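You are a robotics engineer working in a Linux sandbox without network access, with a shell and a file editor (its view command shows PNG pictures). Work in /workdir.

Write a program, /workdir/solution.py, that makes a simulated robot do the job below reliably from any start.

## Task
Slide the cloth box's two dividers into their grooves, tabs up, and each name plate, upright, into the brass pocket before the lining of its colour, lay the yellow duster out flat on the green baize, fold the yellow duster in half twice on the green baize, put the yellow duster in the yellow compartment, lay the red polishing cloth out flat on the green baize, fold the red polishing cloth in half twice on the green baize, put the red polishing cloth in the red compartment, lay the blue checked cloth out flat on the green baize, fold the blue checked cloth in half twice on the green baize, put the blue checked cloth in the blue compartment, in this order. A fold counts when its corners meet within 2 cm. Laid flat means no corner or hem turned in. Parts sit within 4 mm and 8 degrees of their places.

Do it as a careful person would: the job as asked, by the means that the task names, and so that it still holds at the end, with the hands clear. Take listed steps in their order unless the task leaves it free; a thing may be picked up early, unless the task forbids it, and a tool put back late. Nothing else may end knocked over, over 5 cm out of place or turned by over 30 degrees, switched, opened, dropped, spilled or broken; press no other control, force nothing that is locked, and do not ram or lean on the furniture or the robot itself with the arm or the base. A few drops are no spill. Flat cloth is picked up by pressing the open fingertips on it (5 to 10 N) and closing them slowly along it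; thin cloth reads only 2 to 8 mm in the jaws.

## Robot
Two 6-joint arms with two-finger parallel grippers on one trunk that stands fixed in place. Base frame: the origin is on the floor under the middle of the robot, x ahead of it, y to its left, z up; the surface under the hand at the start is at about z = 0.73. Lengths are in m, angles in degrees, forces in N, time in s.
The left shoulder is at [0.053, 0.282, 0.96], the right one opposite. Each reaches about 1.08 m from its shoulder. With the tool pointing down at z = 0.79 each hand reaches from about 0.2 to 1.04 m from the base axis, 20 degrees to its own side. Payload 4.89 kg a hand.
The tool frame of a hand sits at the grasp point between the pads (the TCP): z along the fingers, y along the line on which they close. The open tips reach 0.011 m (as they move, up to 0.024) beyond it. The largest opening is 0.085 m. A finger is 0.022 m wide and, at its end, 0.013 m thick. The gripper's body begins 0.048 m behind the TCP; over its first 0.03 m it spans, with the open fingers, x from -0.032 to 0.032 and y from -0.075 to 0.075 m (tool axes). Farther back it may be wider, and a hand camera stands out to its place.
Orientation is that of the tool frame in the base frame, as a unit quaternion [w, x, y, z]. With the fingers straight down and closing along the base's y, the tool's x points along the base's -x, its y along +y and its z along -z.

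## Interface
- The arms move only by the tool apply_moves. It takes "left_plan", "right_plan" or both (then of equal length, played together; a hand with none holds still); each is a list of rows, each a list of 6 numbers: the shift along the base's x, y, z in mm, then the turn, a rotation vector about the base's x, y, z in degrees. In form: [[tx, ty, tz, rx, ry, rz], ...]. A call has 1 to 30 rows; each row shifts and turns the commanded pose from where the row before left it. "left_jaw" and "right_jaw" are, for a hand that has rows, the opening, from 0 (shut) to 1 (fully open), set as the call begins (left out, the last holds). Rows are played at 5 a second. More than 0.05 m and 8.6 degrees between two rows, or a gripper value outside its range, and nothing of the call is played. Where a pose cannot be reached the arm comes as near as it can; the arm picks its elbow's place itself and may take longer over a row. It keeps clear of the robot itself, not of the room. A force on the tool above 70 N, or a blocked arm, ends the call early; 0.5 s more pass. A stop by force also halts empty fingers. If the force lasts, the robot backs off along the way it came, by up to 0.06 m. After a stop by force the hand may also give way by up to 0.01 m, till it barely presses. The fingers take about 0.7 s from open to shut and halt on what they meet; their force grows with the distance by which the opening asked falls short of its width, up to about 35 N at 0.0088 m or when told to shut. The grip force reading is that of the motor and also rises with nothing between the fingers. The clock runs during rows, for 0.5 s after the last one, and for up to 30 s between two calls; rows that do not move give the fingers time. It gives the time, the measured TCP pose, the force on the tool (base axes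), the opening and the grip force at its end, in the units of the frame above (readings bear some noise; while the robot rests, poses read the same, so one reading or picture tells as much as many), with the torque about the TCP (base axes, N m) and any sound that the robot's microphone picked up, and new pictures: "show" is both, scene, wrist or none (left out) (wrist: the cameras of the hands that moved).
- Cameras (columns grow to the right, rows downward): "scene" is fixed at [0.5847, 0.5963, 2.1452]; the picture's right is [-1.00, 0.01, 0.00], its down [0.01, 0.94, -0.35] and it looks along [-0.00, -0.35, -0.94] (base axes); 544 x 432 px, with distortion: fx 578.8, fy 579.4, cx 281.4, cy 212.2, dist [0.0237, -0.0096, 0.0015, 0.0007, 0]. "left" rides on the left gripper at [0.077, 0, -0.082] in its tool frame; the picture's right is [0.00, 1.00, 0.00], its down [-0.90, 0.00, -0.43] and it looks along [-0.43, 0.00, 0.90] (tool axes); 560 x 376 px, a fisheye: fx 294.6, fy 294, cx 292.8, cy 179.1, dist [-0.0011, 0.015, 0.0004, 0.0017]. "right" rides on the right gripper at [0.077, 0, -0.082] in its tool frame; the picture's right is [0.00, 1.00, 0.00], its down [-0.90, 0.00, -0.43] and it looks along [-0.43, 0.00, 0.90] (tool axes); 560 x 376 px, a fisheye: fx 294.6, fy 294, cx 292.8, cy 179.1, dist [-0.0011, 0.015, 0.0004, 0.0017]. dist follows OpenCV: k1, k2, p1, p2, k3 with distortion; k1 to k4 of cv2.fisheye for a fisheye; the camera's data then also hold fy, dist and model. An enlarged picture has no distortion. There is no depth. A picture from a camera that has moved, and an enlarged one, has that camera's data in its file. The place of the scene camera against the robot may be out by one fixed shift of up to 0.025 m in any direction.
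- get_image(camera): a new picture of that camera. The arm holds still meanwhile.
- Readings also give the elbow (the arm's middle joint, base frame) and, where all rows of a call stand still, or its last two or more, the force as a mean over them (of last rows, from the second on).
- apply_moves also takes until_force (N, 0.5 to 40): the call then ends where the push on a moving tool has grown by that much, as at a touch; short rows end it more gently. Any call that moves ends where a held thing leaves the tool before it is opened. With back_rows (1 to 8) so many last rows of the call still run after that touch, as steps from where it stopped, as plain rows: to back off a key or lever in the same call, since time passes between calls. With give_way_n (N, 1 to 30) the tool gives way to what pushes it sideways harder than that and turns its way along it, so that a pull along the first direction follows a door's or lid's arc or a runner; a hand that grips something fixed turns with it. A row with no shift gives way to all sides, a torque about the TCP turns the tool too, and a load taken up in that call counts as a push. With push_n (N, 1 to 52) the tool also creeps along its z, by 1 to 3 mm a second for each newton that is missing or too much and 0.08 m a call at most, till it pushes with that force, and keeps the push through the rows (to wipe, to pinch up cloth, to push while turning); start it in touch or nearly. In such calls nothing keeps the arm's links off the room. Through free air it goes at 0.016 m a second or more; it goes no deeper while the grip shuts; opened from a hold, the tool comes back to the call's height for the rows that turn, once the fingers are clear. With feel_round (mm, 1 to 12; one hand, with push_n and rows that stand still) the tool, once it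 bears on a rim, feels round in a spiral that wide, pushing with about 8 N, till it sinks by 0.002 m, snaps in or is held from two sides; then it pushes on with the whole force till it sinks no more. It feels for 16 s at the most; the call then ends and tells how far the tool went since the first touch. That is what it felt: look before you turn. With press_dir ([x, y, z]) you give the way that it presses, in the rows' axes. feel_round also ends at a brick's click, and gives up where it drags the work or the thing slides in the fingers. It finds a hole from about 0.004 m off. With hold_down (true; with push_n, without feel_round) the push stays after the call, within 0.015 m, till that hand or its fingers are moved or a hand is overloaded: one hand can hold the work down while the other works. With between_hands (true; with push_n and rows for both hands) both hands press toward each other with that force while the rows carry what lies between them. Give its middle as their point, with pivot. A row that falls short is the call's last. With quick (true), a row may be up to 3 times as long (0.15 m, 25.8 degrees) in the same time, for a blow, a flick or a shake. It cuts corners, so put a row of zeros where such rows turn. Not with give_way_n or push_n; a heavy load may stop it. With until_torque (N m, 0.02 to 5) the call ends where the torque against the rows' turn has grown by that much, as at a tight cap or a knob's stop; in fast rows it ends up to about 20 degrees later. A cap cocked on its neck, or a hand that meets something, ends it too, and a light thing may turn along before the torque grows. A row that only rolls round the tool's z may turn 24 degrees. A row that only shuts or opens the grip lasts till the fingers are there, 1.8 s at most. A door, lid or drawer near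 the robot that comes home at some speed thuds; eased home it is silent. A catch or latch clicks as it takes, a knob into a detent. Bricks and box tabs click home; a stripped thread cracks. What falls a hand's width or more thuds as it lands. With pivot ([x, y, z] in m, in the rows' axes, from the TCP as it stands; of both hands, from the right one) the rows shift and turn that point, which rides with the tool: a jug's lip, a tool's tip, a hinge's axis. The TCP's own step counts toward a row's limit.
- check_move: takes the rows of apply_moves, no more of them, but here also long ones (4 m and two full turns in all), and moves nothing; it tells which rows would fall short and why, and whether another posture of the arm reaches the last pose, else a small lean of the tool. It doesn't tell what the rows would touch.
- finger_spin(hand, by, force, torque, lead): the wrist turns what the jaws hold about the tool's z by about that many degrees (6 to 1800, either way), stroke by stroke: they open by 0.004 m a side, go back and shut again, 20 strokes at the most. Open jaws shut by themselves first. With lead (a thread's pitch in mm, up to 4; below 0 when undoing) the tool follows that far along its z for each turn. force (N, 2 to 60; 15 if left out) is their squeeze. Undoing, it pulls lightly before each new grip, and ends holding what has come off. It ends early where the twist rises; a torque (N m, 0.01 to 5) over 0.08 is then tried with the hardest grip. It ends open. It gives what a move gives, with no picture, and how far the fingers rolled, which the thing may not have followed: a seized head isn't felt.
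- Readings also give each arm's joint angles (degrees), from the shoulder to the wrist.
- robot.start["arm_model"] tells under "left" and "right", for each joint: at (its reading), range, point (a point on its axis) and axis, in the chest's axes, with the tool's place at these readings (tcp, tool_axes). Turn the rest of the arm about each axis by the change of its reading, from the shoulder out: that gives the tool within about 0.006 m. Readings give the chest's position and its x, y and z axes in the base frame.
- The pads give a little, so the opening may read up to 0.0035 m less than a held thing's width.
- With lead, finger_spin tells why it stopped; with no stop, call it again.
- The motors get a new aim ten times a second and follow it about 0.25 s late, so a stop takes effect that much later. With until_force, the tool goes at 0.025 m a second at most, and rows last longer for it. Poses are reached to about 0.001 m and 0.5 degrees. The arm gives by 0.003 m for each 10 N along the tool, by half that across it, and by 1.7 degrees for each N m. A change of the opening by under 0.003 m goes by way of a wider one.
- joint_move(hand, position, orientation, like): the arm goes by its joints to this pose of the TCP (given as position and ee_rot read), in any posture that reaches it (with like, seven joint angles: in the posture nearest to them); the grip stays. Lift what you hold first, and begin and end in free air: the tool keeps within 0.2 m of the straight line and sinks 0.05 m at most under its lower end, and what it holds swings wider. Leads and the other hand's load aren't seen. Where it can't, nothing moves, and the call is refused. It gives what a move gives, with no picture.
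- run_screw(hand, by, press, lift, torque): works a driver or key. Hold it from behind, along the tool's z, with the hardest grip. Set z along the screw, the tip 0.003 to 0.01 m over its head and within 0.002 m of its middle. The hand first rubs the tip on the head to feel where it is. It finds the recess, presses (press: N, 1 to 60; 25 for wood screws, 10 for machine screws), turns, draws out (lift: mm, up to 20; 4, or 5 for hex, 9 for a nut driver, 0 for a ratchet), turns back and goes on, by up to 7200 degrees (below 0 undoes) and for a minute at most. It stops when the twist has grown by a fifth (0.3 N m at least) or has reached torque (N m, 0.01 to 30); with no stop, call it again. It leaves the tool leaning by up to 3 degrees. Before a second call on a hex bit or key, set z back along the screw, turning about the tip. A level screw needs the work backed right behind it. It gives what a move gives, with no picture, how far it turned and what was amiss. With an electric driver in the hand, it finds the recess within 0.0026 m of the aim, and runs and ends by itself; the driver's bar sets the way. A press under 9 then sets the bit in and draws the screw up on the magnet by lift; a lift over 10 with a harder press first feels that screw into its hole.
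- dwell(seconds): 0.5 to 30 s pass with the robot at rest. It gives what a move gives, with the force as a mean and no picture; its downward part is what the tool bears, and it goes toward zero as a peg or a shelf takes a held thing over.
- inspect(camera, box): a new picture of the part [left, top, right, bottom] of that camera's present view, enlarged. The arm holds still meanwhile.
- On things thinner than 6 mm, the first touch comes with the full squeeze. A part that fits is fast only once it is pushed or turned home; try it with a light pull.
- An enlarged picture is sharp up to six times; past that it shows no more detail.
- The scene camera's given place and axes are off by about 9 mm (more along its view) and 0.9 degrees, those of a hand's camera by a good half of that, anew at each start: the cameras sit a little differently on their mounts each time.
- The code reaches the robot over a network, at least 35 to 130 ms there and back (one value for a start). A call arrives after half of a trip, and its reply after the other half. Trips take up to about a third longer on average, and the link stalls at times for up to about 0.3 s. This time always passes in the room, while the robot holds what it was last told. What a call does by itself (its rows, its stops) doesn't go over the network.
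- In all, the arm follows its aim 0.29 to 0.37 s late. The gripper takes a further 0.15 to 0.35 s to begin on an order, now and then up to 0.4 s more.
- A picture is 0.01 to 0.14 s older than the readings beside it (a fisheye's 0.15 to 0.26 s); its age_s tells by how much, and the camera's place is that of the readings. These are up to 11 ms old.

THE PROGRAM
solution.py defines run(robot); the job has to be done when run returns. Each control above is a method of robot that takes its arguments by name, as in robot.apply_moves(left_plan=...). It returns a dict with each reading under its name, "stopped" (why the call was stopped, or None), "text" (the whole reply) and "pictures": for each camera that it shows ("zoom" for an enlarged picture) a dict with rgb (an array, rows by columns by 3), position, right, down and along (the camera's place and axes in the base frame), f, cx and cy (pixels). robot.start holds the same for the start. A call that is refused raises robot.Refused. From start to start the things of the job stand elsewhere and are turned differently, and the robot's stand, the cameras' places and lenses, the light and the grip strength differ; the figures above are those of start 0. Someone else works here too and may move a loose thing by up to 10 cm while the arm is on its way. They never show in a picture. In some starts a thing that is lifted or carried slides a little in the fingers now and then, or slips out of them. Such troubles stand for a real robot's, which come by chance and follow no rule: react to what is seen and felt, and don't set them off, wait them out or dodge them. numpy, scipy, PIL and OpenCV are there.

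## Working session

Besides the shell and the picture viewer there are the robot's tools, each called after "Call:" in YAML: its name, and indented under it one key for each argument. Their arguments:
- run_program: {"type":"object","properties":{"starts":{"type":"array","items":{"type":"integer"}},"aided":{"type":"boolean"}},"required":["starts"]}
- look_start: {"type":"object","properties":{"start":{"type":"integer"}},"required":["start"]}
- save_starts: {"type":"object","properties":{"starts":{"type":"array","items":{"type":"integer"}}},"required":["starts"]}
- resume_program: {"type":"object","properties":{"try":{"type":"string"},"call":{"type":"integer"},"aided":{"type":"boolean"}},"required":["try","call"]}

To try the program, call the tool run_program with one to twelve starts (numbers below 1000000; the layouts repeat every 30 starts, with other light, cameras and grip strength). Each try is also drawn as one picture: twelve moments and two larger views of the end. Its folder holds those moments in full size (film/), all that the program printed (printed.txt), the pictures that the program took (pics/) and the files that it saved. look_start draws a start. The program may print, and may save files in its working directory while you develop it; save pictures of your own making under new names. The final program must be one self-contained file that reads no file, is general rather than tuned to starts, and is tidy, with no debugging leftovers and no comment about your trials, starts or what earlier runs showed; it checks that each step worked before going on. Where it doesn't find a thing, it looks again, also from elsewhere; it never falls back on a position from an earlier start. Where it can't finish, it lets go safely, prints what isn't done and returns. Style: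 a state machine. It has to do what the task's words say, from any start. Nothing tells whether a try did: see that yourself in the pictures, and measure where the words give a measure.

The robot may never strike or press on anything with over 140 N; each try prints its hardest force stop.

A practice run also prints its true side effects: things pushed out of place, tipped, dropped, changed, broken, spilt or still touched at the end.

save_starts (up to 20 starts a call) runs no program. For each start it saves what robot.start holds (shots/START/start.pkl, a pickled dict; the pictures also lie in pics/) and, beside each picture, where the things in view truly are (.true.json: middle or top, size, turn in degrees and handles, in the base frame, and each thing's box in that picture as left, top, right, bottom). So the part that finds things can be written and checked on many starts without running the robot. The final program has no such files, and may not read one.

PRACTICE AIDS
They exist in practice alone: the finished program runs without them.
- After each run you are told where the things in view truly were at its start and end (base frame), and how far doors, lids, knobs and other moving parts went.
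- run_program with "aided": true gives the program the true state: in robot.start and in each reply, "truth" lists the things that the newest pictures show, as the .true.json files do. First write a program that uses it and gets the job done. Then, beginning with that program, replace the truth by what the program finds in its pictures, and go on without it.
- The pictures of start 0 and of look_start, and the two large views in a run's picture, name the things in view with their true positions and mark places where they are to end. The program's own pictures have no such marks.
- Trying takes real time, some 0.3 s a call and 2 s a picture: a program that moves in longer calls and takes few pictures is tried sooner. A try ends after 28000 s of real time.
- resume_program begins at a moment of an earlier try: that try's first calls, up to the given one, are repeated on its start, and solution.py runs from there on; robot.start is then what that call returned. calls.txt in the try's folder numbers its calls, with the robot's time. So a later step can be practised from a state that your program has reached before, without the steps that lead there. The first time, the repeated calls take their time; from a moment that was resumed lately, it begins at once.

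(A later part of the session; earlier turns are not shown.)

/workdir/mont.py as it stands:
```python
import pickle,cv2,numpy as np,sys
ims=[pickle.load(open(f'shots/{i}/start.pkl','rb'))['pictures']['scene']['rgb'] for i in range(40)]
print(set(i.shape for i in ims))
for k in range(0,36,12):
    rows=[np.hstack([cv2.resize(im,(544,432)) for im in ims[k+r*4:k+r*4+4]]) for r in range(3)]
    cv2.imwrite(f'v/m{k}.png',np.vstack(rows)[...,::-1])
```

```bash
cd /workdir; cat src/e_*.py src/f_*.py
```

```text
# ---------------------------------------------------------------- a cloth's outline

# Weights of red, green and blue that give a cloth's shading without its pattern.
PLAIN = {"yellow": (1, 0, 0), "red": (1, 0, 0), "blue": (-0.48, 0, 1)}

Corner = namedtuple("Corner", "tip legs angle blunt")


def patch_of(colour, views, plan, visible):
    """The cells of a plan that have a colour in all views in which they are visible."""
    shown = [morph(coloured(view.colours(plan.points), colour), cv2.MORPH_CLOSE,
                   2 * int((0.003 if colour == "blue" else 0.001) / plan.cell) + 1) for view in views]
    _S["picture"] = sum(v.colours(plan.points) * s[..., None] for v, s in zip(views, visible)) / np.maximum(np.sum(visible, 0), 1)[..., None]  #DBG
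    return morph(np.all(shown | ~np.array(visible), axis=0) & np.any(visible, axis=0), cv2.MORPH_OPEN, 3)


def hem_lines(view, colour, plan):
    """The cells of a plan that lie in a thin dark line, as along the edge of a layer of cloth."""
    light = np.log(np.maximum(view.colours(plan.points) @ np.float32(PLAIN[colour]), 0) + 5)
    depth = cv2.morphologyEx(cv2.GaussianBlur(light, (0, 0), 0.6), cv2.MORPH_BLACKHAT, np.ones((5, 5), np.uint8))
    offsets = np.indices((11, 11)).T - 5
    strokes = [np.maximum(1 - np.abs(offsets @ toward(angle)), 0) for angle in range(0, 180, 15)]
    lasting = np.max([cv2.filter2D(depth, -1, stroke / stroke.sum()) for stroke in strokes], axis=0)
    noise = np.median(lasting[coloured(view.colours(plan.points), colour)])
    return without_specks((np.minimum(lasting, depth) > 0.035 + noise) & view.sees(plan.points), 16)


def top_layer(views, colour, whole):
    """The outline of the uppermost layer of a folded cloth: what its middle is joined to without a hem between."""
    plan = Plan(whole.points.min(0) - 0.01, whole.points.max(0) + 0.01, whole.plan.points[0, 0, 2], 0.0008)
    nearest = np.argmin([np.linalg.norm(plan.points - view.pose.p, axis=-1) for view in views], axis=0)
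    smooth = plan.region(whole.points) & ~np.choose(nearest, [hem_lines(view, colour, plan) for view in views])
    core = biggest_patch(cv2.erode(smooth.astype(np.uint8), np.ones((37, 37), np.uint8), borderValue=0))
    _S["picture"] = np.choose(nearest[..., None], [v.colours(plan.points) for v in views]) * (0.5 + 0.5 * smooth[..., None])  #DBG
    return Outline(cv2.dilate(core.astype(np.uint8), np.ones((41, 41), np.uint8)), plan)


class Outline:
    """The outline of the biggest patch of a plan's cells, counter-clockwise."""

    def __init__(self, mask, plan):
        self.picture = _S["picture"]  #DBG
        contours, _ = cv2.findContours(biggest_patch(mask).astype(np.uint8), cv2.RETR_EXTERNAL, cv2.CHAIN_APPROX_NONE)
        if not contours:
            raise Astray("the cloth is not where it was looked for")
        self.plan, self.points = plan, plan.place(contours[0][:, 0])
        x, y = self.points.T
        area = np.sum(x * np.roll(y, -1) - y * np.roll(x, -1)) / 2
        self.points, self.area = self.points[::1 if area > 0 else -1], abs(area)
        self.mask = plan.region(self.points)
        rows, columns = np.nonzero(self.mask)
        self.middle = plan.place([columns.mean(), rows.mean()])
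        self.corners = self.find_corners() if self.area > 0.002 else []

    def cut_off(self, views):
        """Whether it may go on beyond what the views or the plan take in."""
        unseen = ~np.any([view.sees(self.plan.points) for view in views], axis=0)
        unseen[[0, -1]] = unseen[:, [0, -1]] = True
        return np.sum(morph(unseen, cv2.MORPH_DILATE, 5) & self.mask) * self.plan.cell > 0.05

    def covers(self, points):
        return sample(self.mask.astype(np.float32), self.plan.pixel(points)) > 0.5

    def gap(self, point):
        return np.linalg.norm(self.points - point, axis=1).min()

    def within(self, point):
        """The point itself if it is covered, else the nearest one that is."""
        return point if self.covers(point) else self.points[np.argmin(np.linalg.norm(self.points - point, axis=1))]

    def leg(self, index, sense):
        """The straight stretch that leaves the outline's point: a point of it, its way and its length."""
        run = np.roll(self.points, -index, axis=0)
        run = np.vstack([run[:1], run[:0:-1]]) if sense < 0 else run
        first = int(0.008 / self.plan.cell)
        last = first + 4
        while last < len(run) // 2:
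            chord = run[last] - run[first]
            if np.abs((run[first:last] - run[first]) @ across(unit(chord))).max() > 0.002 + 0.02 * np.linalg.norm(chord):
                break
            last += 2
        part = run[first:min(last - 3, first + int(0.07 / self.plan.cell))]
        way = np.linalg.svd(part - part.mean(0))[2][0]
        return part.mean(0), way * np.sign(way @ (run[last] - run[0])), np.linalg.norm(run[last - 2] - run[0])

    def find_corners(self):
        """The outline's convex bends, each with the two straight legs that meet in it."""
        arm = int(0.02 / self.plan.cell)
        before = self.points - np.roll(self.points, arm, axis=0)
        after = np.roll(self.points, -arm, axis=0) - self.points
        bend = np.degrees(np.arctan2(before[:, 0] * after[:, 1] - before[:, 1] * after[:, 0], np.sum(before * after, 1)))
        corners = []
        while bend.max() > 40:
            index = int(np.argmax(bend))
            bend[np.arange(index - arm, index + arm + 1) % len(bend)] = 0
            (p, u, a), (q, v, b) = self.leg(index, 1), self.leg(index, -1)
            angle = np.degrees(np.arccos(np.clip(u @ v, -1, 1)))
            tip = p + u * ((q - p) @ across(v)) / (u @ across(v)) if abs(u @ across(v)) > 0.76 else self.points[index]
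            corners.append(Corner(tip, ((u, a), (v, b)), angle, self.gap(tip)))
        return corners

    def frame(self):
        """The corners of the smallest rectangle round it: near right, far right, far left, near left."""
        box = cv2.boxPoints(cv2.minAreaRect((self.points * 1000).astype(np.float32))).astype(float) / 1000
        return np.array(sorted(box, key=lambda p: heading(p - box.mean(0))))

    def size(self):
        """The width and the length of its frame."""
        return sorted(np.linalg.norm(a - b) for a, b in sides(self.frame())[:2])

    def corner_near(self, point, within=0.035):
        near = [corner for corner in self.corners if np.linalg.norm(corner.tip - point) < within]
        return min(near, key=lambda corner: np.linalg.norm(corner.tip - point), default=None)

    def quadrilateral(self):
        """Its four outermost points, in the order of frame."""
        frame = self.frame()
        return np.array([self.points[np.argmax(self.points @ unit(p - frame.mean(0)))] for p in frame])

    def squared(self):
        """Where its four sides would meet if they ran straight on, and how much is missing at each of these points."""
        frame, tips = self.frame(), []
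        for before, point, after in zip(np.roll(frame, 1, axis=0), frame, np.roll(frame, -1, axis=0)):
            axes = np.array([unit(after - point), unit(before - point)])
            outermost = self.points[np.argmin(self.points @ axes.sum(axis=0))]
            local = (self.points - outermost) @ axes.T
            lines = []
            for along, depth in (local.T, local.T[::-1]):
                near = (along > 0.022) & (along < 0.065) & (depth < 0.6 * along)
                slope = np.clip(np.polyfit(along[near], depth[near], 1)[0], -0.1, 0.1) if near.sum() > 20 else 0.0
                lines.append((slope, np.median((depth - slope * along)[near]) if near.any() else 0.0))
            (a, b), (c, d) = lines
            tips.append(outermost + np.linalg.solve([[-a, 1], [1, -c]], [b, d]) @ axes)
        return np.array(tips), np.array([np.linalg.norm(tip - self.within(tip)) for tip in tips])

    def own_corners(self):
        """Where the cloth's corners lie if what is missing at each is turned in."""
        tips, missing = self.squared()
        return np.array([tip + unit(self.middle - tip) * max(gap, 2 * gap - 0.005) for tip, gap in zip(tips, missing)])

    def ends(self):
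        """The middles of its two short sides, if it is oblong."""
        a, b, c, _ = frame = self.frame()
        return self.edge_middles(unit(max(b - a, c - b, key=np.linalg.norm)), frame.mean(0))

    def edge_middles(self, way, middle):
        """Where a line through middle enters and leaves it, moved sideways to the middle of those edges."""
        found = []
        for out in (-way, way):
            along, aside = (self.points - middle) @ out, (self.points - middle) @ across(way)
            depth = np.median(along[(along > 0) & (np.abs(aside) < 0.02)])
            band = aside[(along > depth - 0.045) & (along < depth - 0.02)]
            found.append(middle + out * depth + across(way) * (np.percentile(band, 15) + np.percentile(band, 85)) / 2)
        return found

    def straying(self, polygon):
        """How far the outline gets from a polygon."""
        contour = (polygon * 1000).astype(np.float32)
        return max(abs(cv2.pointPolygonTest(contour, tuple(p), True)) for p in self.points[::3] * 1000) / 1000
# ---------------------------------------------------------------- both hands on a cloth

LEANS = sorted(product(range(-30, 50, 10), repeat=2), key=lambda leans: leans[0] ** 2 + leans[1] ** 2)
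LOOSE = 0.018
PINCH = 0.044


class Stand(namedtuple("Stand", "x y height angle span tilt", defaults=[0.0])):
    """A place of the two hands side by side, their fingers closing across the line between them.

    x, y is the middle between the fingertips, height their height over the table, angle the
    heading from the right to the left, and tilt how far the fingers point to the pair's front.
    """

    @staticmethod
    def on(left, right, height=0.0):
        return Stand(*(left + right)[:2] / 2, height, 90 + wrap(heading(left - right) - 90),
                     np.linalg.norm((left - right)[:2]))

    @property
    def middle(self):
        return np.array([self.x, self.y])

    @property
    def front(self):
        return toward(self.angle - 90)

    def point(self, hand):
        return self.middle + toward(self.angle) * SIDE[hand] * self.span / 2

    def moved(self, by=(0.0, 0.0), **changes):
        return self._replace(x=self.x + by[0], y=self.y + by[1], **changes)

    def toward(self, other, share):
        return Stand(*(np.array(self) + share * (np.array(other) - self)))


class Pair:
    """The two hands working together on the table."""

    def __init__(self, body, table):
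        self.body, self.table = body, table
        self.leans = None

    def present(self):
        left, right = (self.body.pose(hand)([0, 0, tip_reach(0)]) for hand in HANDS)
        return Stand.on(left, right, (left[2] + right[2]) / 2 - self.table.level)

    def hand_at(self, hand, stand, lean, opening):
        """A hand's pose at a stand, leaning so far outward; off the table it tilts as need be."""
        inward = stand.angle - (180 if hand == "left" else 0)
        point = at(stand.point(hand), self.table.level + stand.height)
        for more in (0,) if stand.height < 0.002 else (0, 12, -12, 24, -24, 36, -36):
            r = turn(at(-toward(stand.angle), 0) * (stand.tilt + more)) @ pointing(inward, lean, inward)
            pose = tips_at(point, r, opening)
            if self.body.reaches(hand, pose) and (stand.height > 0.1 or self.body.room(pose, opening) > 0.004):
                return pose
        return None

    def unbroken(self, hand, poses):
        """Whether the wrist can go from each of these poses to the next without turning the long way round."""
        return np.all(np.abs(np.diff([self.body.arms[hand].yaw(pose) for pose in poses])) < 150)

    def plan(self, stands, openings, leans=None):
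        """The least leans with which both hands can take these stands, and their poses there; or None."""
        known = {}

        def path(hand, lean):
            if (hand, lean) not in known:
                poses = list(takewhile(bool, (self.hand_at(hand, s, lean, w) for s, w in zip(stands, openings))))
                known[hand, lean] = poses if len(poses) == len(stands) and self.unbroken(hand, poses) else None
            return known[hand, lean]

        for left, right in ([leans] if leans else []) + LEANS:
            if path("left", left) and path("right", right):
                paths = {"left": path("left", left), "right": path("right", right)}
                if all(self.body.clearance(dict(zip(HANDS, poses))) > 0.003 for poses in zip(*paths.values())):
                    return (left, right), paths
        return None

    def route(self, stands, opening=0.0, start=None, leans=None):
        """The leans and paths that take the hands from start through these stands, or None."""
        marks = []
        for last, stand in zip([start or self.present(), *stands], stands):
            count = int(abs(stand.angle - last.angle) // 30) + 1
            marks += [last.toward(stand, (k + 1) / count) for k in range(count)]
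        planned = self.plan(marks, [opening] * len(marks), leans)
        if planned:
            return planned
        paths = {hand: [] for hand in HANDS}
        for mark in marks:
            planned = self.plan([mark], [opening], leans if mark.height < 0.07 else None)
            if planned is None:
                return None
            for hand in HANDS:
                paths[hand] += planned[1][hand]
        return (planned[0], paths) if all(self.unbroken(hand, paths[hand]) for hand in HANDS) else None

    def on_table(self, stand):
        """The stand and opening for a pinch in which no finger comes down beyond the table's near edge."""
        inward = stand.front * np.sign(stand.front[0])
        beyond = self.table.near + 0.004 - min(stand.point(hand)[0] for hand in HANDS) + inward[0] * PINCH / 2
        narrowing = np.clip(beyond / max(inward[0], 0.3), 0, PINCH / 2)
        return stand.moved(inward * narrowing / 2), PINCH - narrowing

    def prepare(self, stand, onward):
        """Choose leans for a pinch at a stand; tells whether the hands can get there and go on from it."""
        stand, opening = self.on_table(stand)
        planned = abs(stand.angle - 90) < 115 and opening > 0.027 and self.plan([stand, stand], [opening, 0])
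        route = planned and self.route([stand.moved(height=0.09), stand, *onward], leans=planned[0])
        if route and self.body.passable({hand: [pose.shifted([0, -0.006 * SIDE[hand], 0]) for pose in path]
                                         for hand, path in route[1].items()}):
            self.leans = planned[0]
            return True
        return False

    def move(self, stands, opening=0.0, brisk=False, **how):
        """Go through stands, keeping the present leans where that can be done."""
        route = self.route(stands, opening, leans=self.leans)
        if route is None:
            raise Trouble("the two hands cannot go that way together")
        self.leans, paths = route
        (self.body.hurry if brisk else self.body.travel)(paths, **how)

    def to_lookout(self):
        """Bring the empty hands over the baize, each camera over its half."""
        here, there = self.present(), Stand(*self.table.middle, 0.27, 90, 0.19)
        wide = {hand: WIDEST for hand in HANDS}
        route = here.span < 0.4 and self.route([here.moved(height=max(here.height, 0.11)), there])
        if route and self.body.passable(route[1]):
            self.body.hurry(route[1], jaws=wide, rest=2)
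        else:
            self.table.send({hand: path[0] for hand, path in self.plan([there], [0])[1].items()}, jaws=wide, rest=2)
        self.leans = None

    def pinch(self, stand, inward=None):
        """Pinch at a stand. Given the way into the cloth, the inner fingers pin it and the outer ones scoop."""
        (stand, opening), leans = self.on_table(stand), self.leans
        self.move([stand.moved(height=0.09)], opening, brisk=True, jaws={hand: opening for hand in HANDS}, rest=1)
        self.leans = leans
        self.move([stand.moved(height=0.02), stand.moved(height=0.0005)], opening, step=0.025)
        if inward is None:
            self.body.pinch(HANDS)
        else:
            self.body.press(HANDS)
            self.body.sweep({hand: -inward for hand in HANDS}, opening, 0)
        if not all(self.body.loaded(hand) for hand in HANDS):
            raise Trouble("the cloth was not caught by both hands")

    def stretch(self):
        """Draw the hands apart until the cloth is taut; gives their span."""
        if self.body.shift({hand: [0, 0.1 * SIDE[hand], 0] for hand in HANDS}, step=0.005, until_force=2):
            raise Trouble("the cloth did not come taut between the hands")
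        return self.present().span

    def let_go(self, stand, way):
        """Ease the fingers open, and draw them off so that what they held falls that way."""
        self.body.stay(HANDS, 1, jaw=LOOSE)
        offs = [stand.moved(way * far, height=stand.height + 0.025) for far in (0.03, 0.02, 0.01, 0.0)]
        self.move([next((off for off in offs if self.plan([off], [LOOSE])), offs[-1])], LOOSE, step=0.013)

    def ironing(self, stand, way, width):
        """The stand from which to iron a hem that was laid down at another, and the plan for a stroke so wide."""
        start = stand.moved(-0.014 * way, height=0.0005, tilt=0.0)
        return start, self.plan([start, start.moved(way * width / 2)], [0, width], self.leans)

    def iron(self, stand, way):
        """Pin the cloth with the rear fingers, and stroke the front ones out over its hem as far as there is room."""
        for width in (0.034, 0.028, 0.023, 0.017, 0.011):
            start, planned = self.ironing(stand, way, width)
            if planned:
                self.leans = planned[0]
                self.move([start.moved(height=0.035)], jaws={hand: 0 for hand in HANDS}, rest=1)
                self.move([start], step=0.015)
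                self.body.press(HANDS)
                self.body.sweep({hand: way for hand in HANDS}, 0, width)
                self.body.shift({hand: 0.04 * UP for hand in HANDS})
                return

    def drag(self, points, shifts):
        """Slide the uppermost cloth at a left and a right point by these shifts; tells whether that was in reach."""
        start, end = Stand.on(*points), Stand.on(*points + shifts)
        planned = self.plan([start, end], [0, 0])
        if not planned:
            return False
        self.move([start.moved(height=0.09)], brisk=True, jaws={hand: 0 for hand in HANDS}, rest=1)
        self.leans = planned[0]
        self.move([start.moved(height=0.02), start.moved(height=0.002)], step=0.025)
        self.body.drag(dict(zip(HANDS, shifts)))
        return True


# ---------------------------------------------------------------- one hand on a cloth

BITE = 0.032
THICKEST_GRIP = 0.0068


class Single:
    """One hand working on the table, its fingers closing along a given way."""

    def __init__(self, body, table, hand, way, quarter, floor=0.0):
        """quarter is the hand's yaw counted from the way, 90 or -90; floor is the height of what the cloth lies on."""
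        self.body, self.table, self.hand = body, table, hand
        self.way, self.quarter, self.level = way, quarter, table.level + floor

    def tips(self, point, height, lean=0.0, opening=0.0):
        """The pose with the fingertips over a point, pointing along the way by lean; None if it cannot be taken."""
        for roll in (0, 10, -10, 20, -20, 30, -30):
            r = turn(at(self.way, 0) * roll) @ pointing(heading(self.way) + self.quarter, lean, heading(self.way))
            pose = tips_at(at(point, self.level + height), r, opening)
            if self.body.reaches(self.hand, pose) and self.body.room(pose, opening) > 0.003:
                return pose
        return None

    def awkwardness(self, poses):
        """How far the poses lean and turn the wrist; infinite if they cannot be taken one after the other."""
        if not all(poses):
            return np.inf
        arm = self.body.arms[self.hand]
        yaws = np.array([arm.yaw(pose) - arm.heading(pose) for pose in poses])
        if np.any(np.abs(np.diff(yaws)) > 170):
            return np.inf
        return np.mean([abs(pose.r[2, 0]) for pose in poses]) * 200 + np.abs(yaws).max() / 10

    def over_edge(self, edge):
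        """The poses that bring the open fingers down on an edge that the way leads into."""
        return [self.tips(edge + self.way * (BITE - PINCH / 2), height, 3, PINCH) for height in (0.1, 0.025, 0.001)]

    def scoop(self, edge):
        """Pin the cloth with the inner finger, and scoop all layers of its edge up against it with the outer one.

        A thick grip is a wad that leaves some layers loose: that is stroked out, and the edge is taken a little off.
        """
        body, hand = self.body, self.hand
        self.table.bring(hand, self.over_edge(edge)[0], PINCH, rest=1)
        for aside in (0.0, 0.007, -0.007):
            down = self.over_edge(edge + across(self.way) * aside + self.way * aside / 2)[1:]
            if not all(down):
                break
            body.travel({hand: down}, step=0.025)
            body.press([hand])
            body.sweep({hand: -self.way}, PINCH, 0)
            dbg("grip", "scoop", body.opening(hand))  #DBG
            if body.loaded(hand) and body.opening(hand) < THICKEST_GRIP:
                return
            body.sweep({hand: -self.way}, 0, PINCH)
            body.shift({hand: 0.025 * UP})
        raise Trouble("the cloth's edge was not caught")

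    def let_go(self):
        self.body.stay([self.hand], 1, jaw=0.022)
        self.body.shift({self.hand: at(self.way * 0.036, 0.022)}, step=0.013)

    def touch(self, point, opening=0.0):
        """Bear down with one fingertip at a point, and the other one that far on along the way."""
        body, hand = self.body, self.hand
        above, *down = (self.tips(point + self.way * opening / 2, height, 0, opening) for height in (0.035, 0.015, 0.002))
        if not (above and all(down)):
            raise Trouble("the hand cannot come down on that part of the cloth")
        if body.is_at(hand, above, 0.09, 50):
            body.travel({hand: [above]}, jaws={hand: opening}, rest=1)
        else:
            self.table.bring(hand, above, opening, rest=1)
        body.travel({hand: down}, step=0.02)
        body.press([hand])

    def stroke(self, point, *openings):
        """Pin the cloth at a point with one finger, and stroke along the way with the other, from opening to opening."""
        self.touch(point, openings[0])
        for first, last in zip(openings, openings[1:]):
            self.body.sweep({self.hand: self.way}, first, last)
        self.body.shift({self.hand: 0.04 * UP})


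def handiest(body, table, point, way, opening=0.0, floor=0.0):
    """The hand, and its turn, that works most easily at a point with its fingers closing along a way; or None."""
    def cost(single):
        poses = [single.tips(point + way * opening * share, height, 0, opening * 2 * share)
                 for share, height in ((0, 0.1), (0, 0.002), (0.25, 0.002), (0.5, 0.002), (0.5, 0.04))]
        return single.awkwardness(poses) - 60 * SIDE[single.hand] * (point[1] - table.middle[1] / 2)

    best = min((Single(body, table, hand, way, quarter, floor) for hand, quarter in product(HANDS, (90, -90))), key=cost)
    return best if cost(best) < np.inf else None
```

```bash
cd /workdir; cat dev/sumc.py dev/mont.py dev/ed.py; python3 dev/sumc.py 029 2>&1 | cut -c1-900; cat exp/common.py | head -80
```

```text
import sys,re,glob
run=sys.argv[1]
for d in sorted(glob.glob(f'/workdir/runs/{run}_start*'),key=lambda d:int(d.split('start')[1])):
    out=[]; last=None; lasttr=None
    for l in open(d+'/log.txt'):
        m=re.match(r'\[c(\d+) t(\d+) r(\d+)\] (.*)',l)
        if not m: continue
        c,t,r,s=m.groups()
        if s.startswith('STATE'):
            w=s.split()
            if len(w)>2 and w[2]!=last and w[-1] not in('plate','divider'): last=w[2]; out.append(f'\n   {last.upper()}@{t}')
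            if w[1]=='FETCH': out.append('F')
        elif s.startswith('hold '): out.append(s.split()[1][:2])
        elif s.startswith('heap'): out.append('H')
        elif s.startswith('ear'): out.append('E'+s.split()[1])
        elif s.startswith('FLAT'): out.append(f'FLAT@{t}')
        elif s.startswith('GAP'): out.append(f'g{s[3]}={float(s.split()[1])*1000:.0f}')
        elif s.startswith('grip'): out.append(f'w{float(s.split()[2])*1000:.1f}')
        elif s.startswith('STOWED'): out.append(f'STOWED@{t}')
        elif s.startswith('TROUBLE'):
            if s!=lasttr or 'RECOVER' not in s: out.append(f'!c{c}:'+s[8:].replace('the ','')[:42]+'!')
            lasttr=s
        elif s.startswith(('BUG','SKIP','BADSTOW','DROP','SEATED')): out.append(s[:30])
    print(d.split('start')[1],f'(t{t} r{r})',' '.join(out))
import sys,cv2,numpy as np,re
"""mont.py cols w h files : each picture fitted into a w x h tile, with start and call"""
cols,w,h=map(int,sys.argv[1:4]); T=[]
key=lambda f:(int(re.search(r'start(\d+)',f).group(1)),f)
for f in sorted(sys.argv[4:],key=key):
    im=cv2.imread(f); s=min(w/im.shape[1],h/im.shape[0]); im=cv2.resize(im,None,fx=s,fy=s,interpolation=cv2.INTER_AREA); t=np.zeros((h,w,3),np.uint8); im=im[:h,:w]; t[:im.shape[0],:im.shape[1]]=im
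    n=f"{key(f)[0]}:{f.split('/')[-1].split('_')[0].lstrip('0')}"
    cv2.putText(t,n,(2,12),0,0.42,(0,0,0),3); cv2.putText(t,n,(2,12),0,0.42,(255,255,255),1); T.append(t)
while len(T)%cols: T.append(0*T[0])
cv2.imwrite('/workdir/v/a.png',np.vstack([np.hstack(T[i:i+cols]) for i in range(0,len(T),cols)]))
def sub(f,a,b):
    f='/workdir/src/'+[x for x in __import__('os').listdir('/workdir/src') if x.startswith(f) and x.endswith('.py')][0]
    s=open(f).read(); assert s.count(a)==1,(f,a,s.count(a)); open(f,'w').write(s.replace(a,b))
def cut(f,a,b,new):
    f='/workdir/src/'+[x for x in __import__('os').listdir('/workdir/src') if x.startswith(f) and x.endswith('.py')][0]
    s=open(f).read(); assert s.count(a)==1,(f,a,s.count(a)); i=s.index(a); j=s.index(b,i+1) if b else len(s); open(f,'w').write(s[:i]+new+s[j:])
2 (t661 r1705) 
   BLUE@13 F he he FLAT@97 g1=4 w3.4 g2=16 g2=8 w3.8 STOWED@211 g3=3 
   YELLOW@211 F sp le he he FLAT@350 g1=12 g1=4 w8.2 w10.1 w3.6 g2=13 g2=5 w8.1 w3.3 STOWED@515 g3=19 STOWED@524 g3=3 
   RED@524 F sp sp le !c395:SPREAD cloth was not caught by both hands! sp sp
3 (t466 r676) DROP first divider [ 0.2663 -0 !c24:INSERT left hand did not get where it was ! !c46:GAUGE left hand did not get where it was s! SEATED first divider -0.000983 DROP second divider [ 0.1904 - !c109:INSERT left hand did not get where it was ! SEATED second divider -0.00066 SEATED yellow name plate -0.00 DROP red name plate [0.1733 0. !c200:INSERT red name plate did not go in! SEATED red name plate -0.00073 SEATED blue name plate -0.0006 
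   []@463
4 (t667 r1656) 
   BLUE@14 F sp he E[0.0032 FLAT@125 g1=4 w3.5 g2=13 g2=6 w10.7 w3.8 STOWED@262 g3=2 
   YELLOW@262 F sp he he he E[0.0035 FLAT@433 g1=11 g1=5 w4.1 g2=26 g2=9 w4.0 STOWED@559 g3=2 
   RED@559 F le he E[0.0031
7 (t1007 r1527) DROP yellow name plate [ 0.334 !c31:INSERT right hand did not get where it was! !c52:PRESS yellow name plate is not home in its! !c66:SEARCH right hand cannot get a view of tha! SEATED yellow name plate -0.00 DROP red name plate [ 0.339  - !c113:INSERT red name plate did not go in! !c118:GAUGE red name plate was not made out in h! !c124:GAUGE red name plate was not made out in h! !c130:GAUGE red name plate was not made out in h! !c232:PRESS red name plate is not home in its se! !c253:PRESS red name plate is not home in its se! !c274:PRESS red name plate is not home in its se! SEATED red name plate -0.00221 DROP blue name plate [0.3303 0 !c322:INSERT blue name plate did not go in! SEATED blue name plate -0.0010 DROP first divider [ 0.1532 -0 !c357:INSERT right hand did not get where it was! !c399:TAKE first divider was not caught!
11 (t705 r1734) 
   BLUE@14 F le he he FLAT@137 g1=9 w7.5 w2.7 g2=23 g2=11 w7.9 w3.7 STOWED@286 g3=14 STOWED@295 g3=8 
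   YELLOW@295 F sp le si E[0.0078 E[0.0084 E[0.0064 he !c280:SPREAD left hand did not get where it was ! E[0.0059 FLAT@482 !c307:FOLD_ONCE cloth was not caught by both han! he FLAT@534 g1=19 g1=6 w3.2 g2=18 g2=9 w8.8 w5.3 STOWED@681 g3=16 STOWED@693 g3=24 STOWED@705 g3=4
16 (t669 r1595) 
   YELLOW@14 F sp he he he E[0.0049 E[0.0036 FLAT@217 g1=14 g1=8 w5.1 g2=15 g2=11 w3.7 STOWED@346 g3=7 
   RED@346 F le he E[0.0011 FLAT@455 g1=4 w10.5 w10.4 w11.3 !c333:FOLD_TWICE cloth's edge was not caught! he le he FLAT@627 g1=11 g1=6
17 (t679 r1810) 
   RED@14 F le FLAT@70 g1=10 g1=9 w4.0 g2=13 g2=13 w3.1 STOWED@194 g3=7 
   BLUE@194 F sp he he E[0.0052 E[0.0027 FLAT@360 g1=8 w2.6 g2=17 g2=19 g2=19 g2=20 le le sp sp sp he he he
19 (t741 r1145) SEATED yellow name plate -0.00 DROP red name plate [0.1618 0. !c50:INSERT right hand did not get where it was! !c93:PRESS red name plate is not home in its se! !c114:PRESS red name plate is not home in its se! !c135:PRESS red name plate is not home in its se! !c156:PRESS red name plate is not home in its se! !c177:PRESS red name plate is not home in its se! !c198:PRESS red name plate is not home in its se! !c219:PRESS red name plate is not home in its se! SKIP red name plate SEATED blue name plate -0.0008 DROP first divider [ 0.2724 -0 !c271:INSERT first divider did not go in! SEATED first divider -0.000718 DROP second divider [0.2683 0. !c335:INSERT second divider did not go in! SEATED second divider -0.00081 
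   []@739
21 (t515 r794) DROP first divider [ 0.2684 -0 !c31:INSERT right hand did not get where it was! SEATED first divider -0.000699 DROP second divider [0.2764 0. !c72:INSERT second divider did not go in! SEATED second divider -0.00071 DROP yellow name plate [ 0.168 !c134:INSERT yellow name plate did not go in! SEATED yellow name plate -0.00 DROP red name plate [-0.0242 - !c169:INSERT left hand did not get where it was ! !c207:INSERT red name plate did not go in! !c228:PRESS red name plate is not home in its se! SEATED red name plate -0.00258 SEATED blue name plate -0.0006 
   []@512
26 (t672 r1631) 
   RED@14 F le he E[0.0015 FLAT@122 g1=6 w4.1 g2=16 g2=6 w3.1 STOWED@241 g3=18 STOWED@250 g3=32 STOWED@260 g3=3 BADSTOW 
   BLUE@260 F sp he he FLAT@386 g1=10 g1=7 w6.3 g2=11 g2=12 w2.2 STOWED@518 g3=28 BADSTOW 
   YELLOW@518 F sp le he si
27 (t662 r1580) 
   YELLOW@14 F he he E[0.0036 FLAT@135 g1=7 w4.8 g2=6 w7.3 w4.0 STOWED@261 g3=4 
   RED@261 F le he E[0.0029 FLAT@369 g1=35 he he FLAT@465 g1=8 w7.1 w3.8 g2=22 g2=19 g2=17 g2=17 le le he
28 (t652 r1776) 
   RED@14 F le he he FLAT@136 g1=10 g1=9 w2.1 g2=69 le sp le si he he FLAT@366 g1=8 w2.7 g2=13 g2=14 w3.2 STOWED@474 g3=9 
   BLUE@474 F le sp sp sp sp sp
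import pickle, os
def setup(robot):
    if 'arm_model' not in robot.start or 'left_position' not in robot.start:
        st=pickle.load(open(f'/workdir/shots/{start_number()}/start.pkl','rb'))
        r=robot.apply_moves(left_plan=[[0]*6])
        r['arm_model']=st['arm_model']; r['chest position']=st['chest position']; robot.start=r
    body=Body(robot); table=Table(body)
    f=f'/workdir/dev/cal/s{start_number()}.pkl'
    if os.path.exists(f):
        m,g,table.middle,table.level,table.near=pickle.load(open(f,'rb')); body.mounts.update(m); body.gains.update(g); body.wall=table.near+TABLE_DEPTH-0.01
    else:
        table.survey(); dbg_save(f,(body.mounts,body.gains,table.middle,table.level,table.near))
    return body,table
```

```bash
cd /workdir; grep -hE "carry|GAP3|STOWED" runs/029_start{26,11,2,4,16,17,27,28}/log.txt | cut -c1-190; python3 dev/mont.py 6 250 250 runs/029_start{26,11,2}/dbg/*stowed* runs/029_start{26,11,2}/dbg/*boxed*
```

```text
[c131 t201 r493] carry right 90 16.46430682898259 (array([ -0.776 , -15.9812,   0.    ]), -92.7799494314028) [-1.0473 -0.9503]
[c134 t206 r500] carry right 90 18.595103595988753 (array([ -0.7102, -15.9842,   0.    ]), -92.54395563200684) [-1.0434 -0.9546]
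[c151 t241 r648] STOWED red [ 0.8432 -0.16    0.7361] -92.38818643012458
[c151 t241 r648] GAP3 0.0181 [-0.0019  0.018 ] True [0.144 0.146] 0.017768000000000048 [0.0075 0.0052]
[c159 t250 r668] STOWED red [ 0.8429 -0.1597  0.7361] -92.34232575171595
[c159 t250 r668] GAP3 0.0322 [-0.0008  0.0322] True [0.1456 0.1522] 0.016461119999999947 [ 0.0082 -0.01  ]
[c167 t260 r690] STOWED red [ 0.8437 -0.1597  0.7361] -92.39086248119413
[c167 t260 r690] GAP3 0.003 [-0.0028  0.001 ] False [0.1527 0.1535] 0.018879999999999973 [ 0.0052 -0.0413]
[c306 t478 r1184] carry right 90 5.62909765836924 (array([-0.3815, -7.9909,  0.    ]), -92.73361553330166) [-1.0466 -0.9512]
[c309 t483 r1191] carry right 90 5.572253706713363 (array([-0.3165, -7.9937,  0.    ]), -92.26763547728585) [-1.0388 -0.9596]
[c325 t518 r1303] STOWED blue [ 0.8269 -0.5109  0.7361] -92.57480451398361
[c325 t518 r1303] GAP3 0.028 [-0.0161  0.0229] True [0.1403 0.1624] 0.019120959999999937 [0. 0.]
[c150 t230 r676] carry right 90 14.57760957552009 (array([  0.3398, -15.9964,   0.    ]), -88.78296772207763) [-0.9785 -1.021 ]
[c153 t235 r682] carry right 90 14.565457278296286 (array([  0.3651, -15.9958,   0.    ]), -88.69260327369152) [-0.9769 -1.0226]
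[c180 t286 r837] STOWED blue [ 0.7369 -0.3198  0.7363] -88.62749426006062
[c180 t286 r837] GAP3 0.0139 [ 0.0119 -0.0071] True [0.145 0.151] 0.01787008000000001 [0.0134 0.0089]
[c188 t295 r854] STOWED blue [ 0.7372 -0.3196  0.7363] -88.6976455111943
[c188 t295 r855] GAP3 0.0084 [ 0.0083 -0.0011] True [0.1409 0.1473] 0.018036799999999964 [0.0026 0.0171]
[c400 t624 r1560] carry left 90 11.698018908259861 (array([  0.295 , -15.9973,   0.    ]), -88.94345270311878) [-0.9814 -1.0183]
[c403 t628 r1565] carry left 90 11.66844833809877 (array([  0.3593, -15.996 ,   0.    ]), -88.71333132912592) [-0.9773 -1.0222]
[c431 t681 r1695] STOWED yellow [ 0.7344 -0.1444  0.7363] -88.75412358803655
[c431 t681 r1695] GAP3 0.0162 [ 0.0161 -0.0019] True [0.1417 0.1462] 0.018308480000000002 [0.0147 0.0004]
[c439 t693 r1715] STOWED yellow [ 0.7339 -0.1453  0.7363] -88.72769316934291
[c439 t693 r1715] GAP3 0.0235 [0.0078 0.0221] True [0.1414 0.1427] 0.018243519999999947 [-0.0004  0.0017]
[c447 t705 r1734] STOWED yellow [ 0.7348 -0.1451  0.7363] -88.69250194285921
[c447 t705 r1734] GAP3 0.0036 [0.0028 0.0022] True [0.1457 0.1462] 0.018749439999999964 [-0.0088 -0.0194]
[c118 t173 r460] carry right 90 19.19637974152586 (array([  0.6772, -15.9857,   0.    ]), -87.57409696877171) [-0.9568 -1.0414]
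[c121 t178 r467] carry right 90 19.162197997629253 (array([  0.7379, -15.983 ,   0.    ]), -87.35682505803184) [-0.9528 -1.0451]
[c137 t211 r592] STOWED blue [ 0.8437 -0.3138  0.7362] -87.53573172202317
[c137 t211 r592] GAP3 0.0029 [0.0021 0.002 ] True [0.1372 0.1434] 0.015606080000000092 [-0.0006 -0.0024]
[c309 t465 r1219] carry right 90 16.052029229383102 (array([  0.5962, -15.9889,   0.    ]), -87.86448584422554) [-0.962  -1.0366]
[c312 t469 r1224] carry right 90 15.967587426499112 (array([  0.7525, -15.9823,   0.    ]), -87.30430767534808) [-0.9519 -1.0459]
[c338 t515 r1371] STOWED yellow [ 0.8377 -0.1387  0.7362] -87.35471685606414
[c338 t515 r1371] GAP3 0.0187 [0.0055 0.0179] True [0.1369 0.1477] 0.016051840000000036 [ 0.0053 -0.0006]
[c346 t524 r1390] STOWED yellow [ 0.8376 -0.1384  0.7362] -87.31607574810417
[c346 t524 r1390] GAP3 0.0028 [0.0021 0.0018] True [0.1452 0.1502] 0.018304639999999893 [ 0.0018 -0.0209]
[c130 t205 r540] carry right -90 13.857049931181429 (array([ -0.2115, -15.9986,   0.    ]), 89.24269646255584) [-0.9867  1.0131]
[c133 t210 r548] carry right -90 13.869420587045855 (array([ -0.1855, -15.9989,   0.    ]), 89.33576360425592) [-0.9883  1.0115]
[c161 t262 r774] STOWED blue [ 0.7921 -0.1506  0.7361] -90.7195125245747
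[c161 t262 r774] GAP3 0.0019 [0.0018 0.0003] True [0.1398 0.1441] 0.01891871999999993 [0.0113 0.0062]
[c328 t520 r1335] carry right -90 20.531872761753085 (array([ -0.3248, -23.9978,   0.    ]), 89.22464920531051) [-0.9864  1.0134]
[c331 t525 r1342] carry right -90 20.54336136453154 (array([ -0.2945, -23.9982,   0.    ]), 89.29686807371957) [-0.9877  1.0122]
[c347 t559 r1438] STOWED yellow [0.7948 0.0255 0.7361] -90.67097017629033
[c347 t559 r1438] GAP3 0.0023 [-0.0016  0.0017] True [0.1432 0.1443] 0.018296640000000024 [ 0.0161 -0.0091]
[c191 t305 r778] carry right -90 3.9908838682175443 (array([ 0., -0.,  0.]), 87.87885743579204) [-0.9623  1.0363]
[c194 t310 r784] carry right -90 3.98573770799079 (array([ 0., -0.,  0.]), 87.83000930213062) [-0.9614  1.0371]
[c211 t346 r893] STOWED yellow [ 0.8576 -0.0378  0.7361] 87.92650709977549
[c211 t346 r893] GAP3 0.0068 [ 0.0046 -0.005 ] True [0.1395 0.1487] 0.015790719999999987 [ 0.0132 -0.0033]
[c103 t154 r384] carry right 90 25.19721815951236 (array([ -0.1806, -23.9993,   0.    ]), -90.43112859511992) [-1.0075 -0.9924]
[c106 t159 r393] carry right 90 25.199717125888085 (array([ -0.1457, -23.9996,   0.    ]), -90.34790190180526) [-1.0061 -0.9939]
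[c123 t194 r504] STOWED red [ 0.8989 -0.0186  0.736 ] -90.2758194621058
[c123 t194 r505] GAP3 0.0073 [-0.002  0.007] True [0.1462 0.1463] 0.018353279999999993 [0.0099 0.0047]
[c126 t204 r490] carry right 90 16.411764846957464 (array([  0.7037, -15.9845,   0.    ]), -87.47919983960453) [-0.9551 -1.043 ]
[c129 t209 r497] carry right 90 16.394052348921598 (array([  0.7394, -15.9829,   0.    ]), -87.35137456719066) [-0.9527 -1.0451]
[c156 t261 r701] STOWED yellow [ 0.8903 -0.0715  0.7363] -87.34715746172482
[c156 t261 r701] GAP3 0.004 [0.0002 0.004 ] True [0.1432 0.1469] 0.01714688000000001 [0.0154 0.0083]
[c271 t438 r1136] carry left 90 -2.9877780389804185 (array([ 0., -0.,  0.]), -83.97548157911429) [-0.8895 -1.0994]
[c274 t443 r1142] carry left 90 -2.993063435999149 (array([ 0., -0.,  0.]), -83.93053124311373) [-0.8887 -1.1001]
[c289 t474 r1230] STOWED red [0.7508 0.0934 0.7362] -83.8660096526536
[c289 t474 r1230] GAP3 0.0091 [0.0017 0.009 ] True [0.1414 0.1501] 0.018139199999999973 [-0.0028  0.0037]
```

View /workdir/v/a.png

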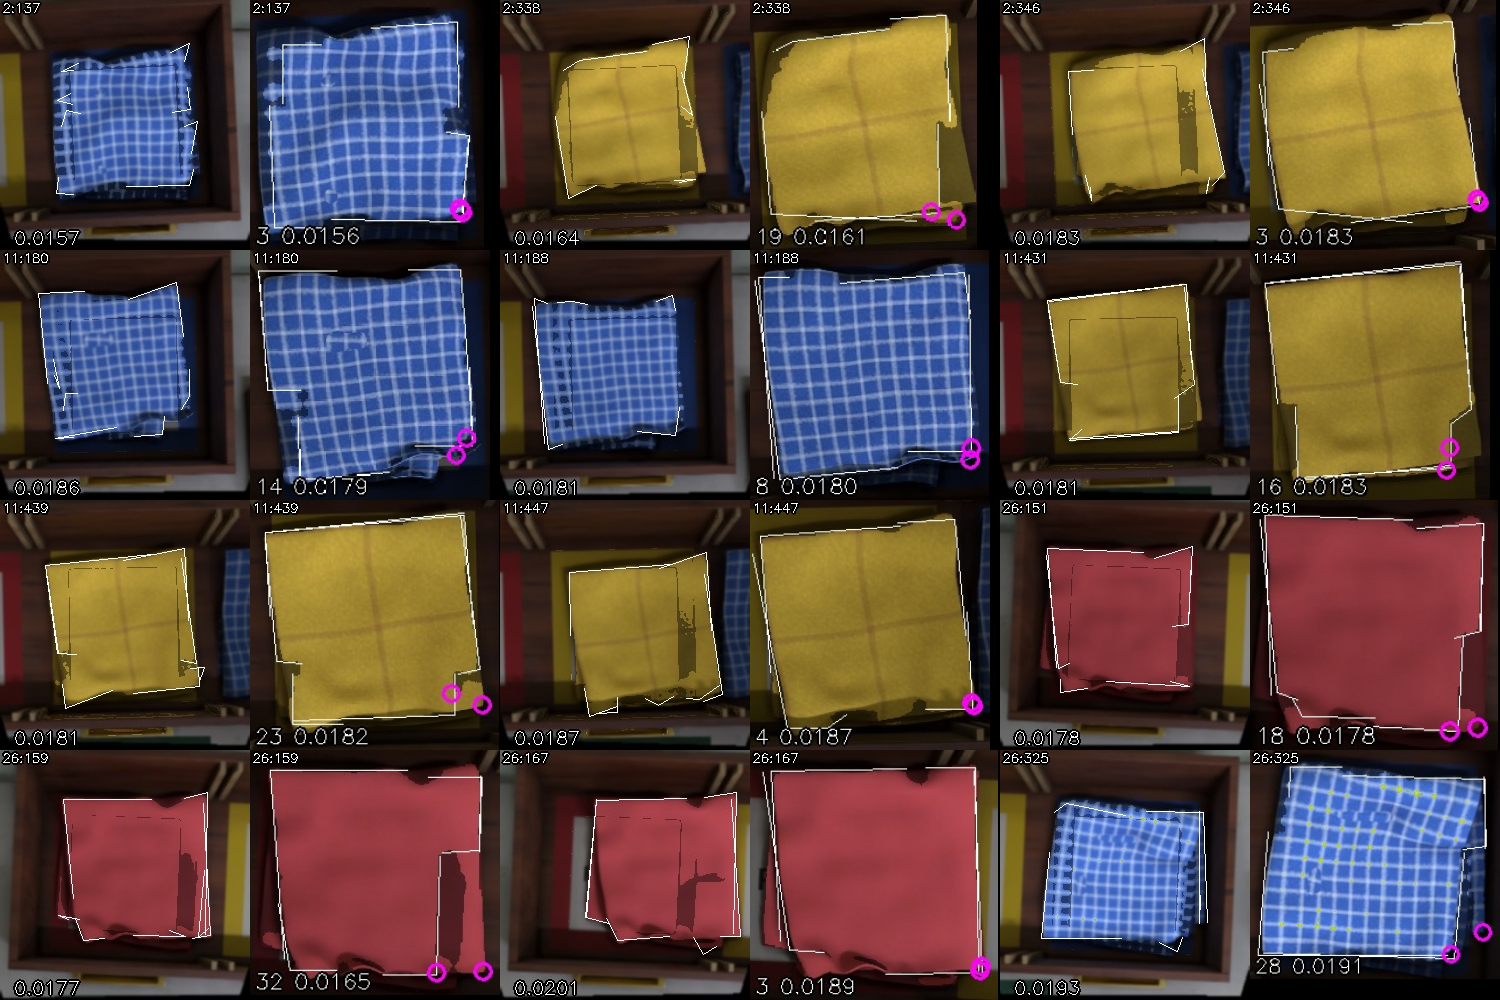

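```bash
cd /workdir/dev; cat t_stow2.py; cat dbg.py | head -70; ls ../runs/029_start26/views | head -50 | tr '\n' ' '
```

```text
from fake import *
for n in [int(a) for a in sys.argv[1:]]:
    job,T=make2(n); box=job.box; body=job.body; table=job.table
    box.parts=dict(zip(job.to_do[:5],box.grooves+[box.pockets[c] for c in COLOURS])); box.put(box.place)
    print(n,'box',box.place.p-table.at(0,0),box.place.yaw,'wall',body.wall-table.middle[0])
    for c in COLOURS[:1]:
        place=box.compartment(c); way=place.r[:2,1]*np.sign(place.r[0,1])
        for hand,q in product(HANDS,(90,-90)):
            for lean in range(0,49,8):
                s=''
                for far,h in LAYING+LEAVING:
                    r=pointing(heading(way)+q,lean,heading(way)); pose=tips_at(at(place.p[:2]+way*far,table.level+h),r,LOOSE); arm=body.arms[hand]
                    b=arm.balls(pose)@[1,0,0,1]
                    s+=' '+('S' if arm.slack(pose)<=0 else '')+(f'W{b.argmax()}:{(b.max()-body.wall)*1000:.0f}' if b.max()>body.wall else '')+(f'R{body.room(pose,LOOSE)*1000:.0f}' if body.room(pose,LOOSE)<=0.003 else '')+'.'
                print(c,hand,q,lean,s)
import os, pickle, sys, time, re
import numpy as np, cv2
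np.set_printoptions(precision=4, suppress=True, linewidth=220)
_S = {"log": None, "n": 0, "t0": time.time(), "t": 0, "v": 0, "im": 0, "off": False}
def dbg(*a):
    if _S["off"]:
        if _S["off"] == "print": print(*a)
        return
    if _S["log"] is None: _S["log"] = open("log.txt", "a")
    print(f"[c{_S['n']} t{_S['t']:.0f} r{time.time()-_S['t0']:.0f}]", *a, file=_S["log"], flush=True)
def dbg_call(body, plans, jaws, options):
    r = body.readings; _S["n"] += 1; _S["t"] = r["t"]
    extra = [l[:170] for l in r["text"].split("\n") if not l.startswith(("left_", "right_", "t:", "chest", "left joints", "right joints", "stops so far"))]
    o = ""
    for k, p in plans.items():
        h = k[:-5]
        o += f" {h[0].upper()}{len(p)} {np.array(r[h+'_position'])} F{r.get(h+'_mean force', r[h+'_contact_force'])} T{r[h+'_wrist_torque']} w{r[h+'_opening']*1000:.1f}"
    for h, g in (_S.pop("goal", None) or {}).items():
        o += f" err{h[0]}{np.round((np.array(r[h+'_position']) - g) * 1000, 1)}"
    dbg("  mv", o, options or "", extra or "")
def dbg_view(camera, picture, mount, grip=None):
    _S["n"] += 1; _S["v"] += 1
    os.makedirs("views", exist_ok=True)
    p = dict(picture); p["rgb"] = cv2.imencode(".png", p["rgb"])[1]
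    pickle.dump((camera, p, mount, grip and (grip[0].p, grip[0].r, grip[1])), open(f"views/{_S['n']:04d}.pkl", "wb"))
    dbg("  look", camera)
def load_view(f):
    camera, p, mount, *g = pickle.load(open(f, "rb")); p["rgb"] = cv2.imdecode(p["rgb"], 1)
    load_view.grip = g[0] if g else None
    return camera, p, mount
def dbg_image(name, rgb):
    if _S["off"]:
        _S["last"] = rgb; return
    os.makedirs("dbg", exist_ok=True); _S["im"] += 1
    cv2.imwrite(f"dbg/{_S['n']:04d}_{_S['im']:03d}_{name}.jpg", np.ascontiguousarray(np.clip(rgb, 0, 255).astype(np.uint8)[..., ::-1]), [cv2.IMWRITE_JPEG_QUALITY, 92])
def start_number():
    m = re.search(r"start(\d+)", os.getcwd()); return int(m.group(1)) if m else -1
def dbg_save(name, obj):
    pickle.dump(obj, open(name, "wb"))

def get_view(L, f):
    c, p, m = load_view(f); g = load_view.grip
    if len(m) == 6:
        m = np.r_[m, pickle.load(open("/workdir/dev/cal/gains.pkl", "rb"))[int(re.search(r"start(\d+)", f).group(1)), c]]
    return L.View(c, p, m[:6], m[6:], g and (L.Pose(g[0], g[1]), g[2]))
def dbg_outline(name, outline, marks=(), text=""):
    im = np.ascontiguousarray(outline.picture).astype(np.uint8); P = outline.plan
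    px = lambda p: tuple(int(round(v)) for v in P.pixel(p))
    for c in getattr(outline, "corners", []):
        for u, L in c.legs: cv2.line(im, px(c.tip), px(c.tip + u * L), (255, 255, 255), 1)
    for m in marks: cv2.circle(im, px(m), 7, (255, 0, 255), 2)
    im = np.ascontiguousarray(im[::-1, ::-1])
    cv2.putText(im, f"{text} {outline.area:.4f}", (4, im.shape[0] - 6), 0, 0.6, (0, 0, 0), 3)
    cv2.putText(im, f"{text} {outline.area:.4f}", (4, im.shape[0] - 6), 0, 0.6, (255, 255, 255), 1)
    dbg_image(name, im)
def dbg_goal(body, paths):
    _S["goal"] = {h: p[-1].p for h, p in paths.items()}
def spy(name, hand="left"):
    if _S.get("spy"): _S["spy"](name, hand)
def dbg_fit(views, edges, place, finds):
    _S["fit"] = (views, edges, place, finds)
def fit_picture(k=0, scale=1):
    views, edges, place, finds = _S["fit"]; v = views[k]
    im = cv2.resize(v.rgb.astype(np.uint8), None, fx=scale, fy=scale, interpolation=cv2.INTER_CUBIC); P = lambda p: np.round(((p + 0.5) * scale - 0.5) * 16).astype(np.int32)
    for i in set(finds[k][:, 0].astype(int)) | {i for i, e in enumerate(edges) if e.hull is None}:
        cv2.polylines(im, [P(v.project(place(np.linspace(edges[i].a, edges[i].b, 10))))], False, (0, 255, 255), 1, cv2.LINE_AA, 4)
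    for r in finds[k]: cv2.circle(im, tuple(int(x) for x in P(r[2:4])), 16, (255, 0, 255), -1, cv2.LINE_AA, 4)
    return im
def dbg_shot(name, k=0):
    im = fit_picture(k); s = 560 / im.shape[1]
0002.pkl 0003.pkl 0005.pkl 0006.pkl 0008.pkl 0010.pkl 0012.pkl 0014.pkl 0029.pkl 0030.pkl 0042.pkl 0043.pkl 0062.pkl 0063.pkl 0076.pkl 0077.pkl 0096.pkl 0097.pkl 0098.pkl 0099.pkl 0119.pkl 0120.pkl 0121.pkl 0122.pkl 0128.pkl 0129.pkl 0130.pkl 0131.pkl 0133.pkl 0134.pkl 0150.pkl 0151.pkl 0158.pkl 0159.pkl 0166.pkl 0167.pkl 0169.pkl 0171.pkl 0187.pkl 0188.pkl 0200.pkl 0201.pkl 0220.pkl 0221.pkl 0240.pkl 0241.pkl 0260.pkl 0261.pkl 0262.pkl 0263.pkl 
```

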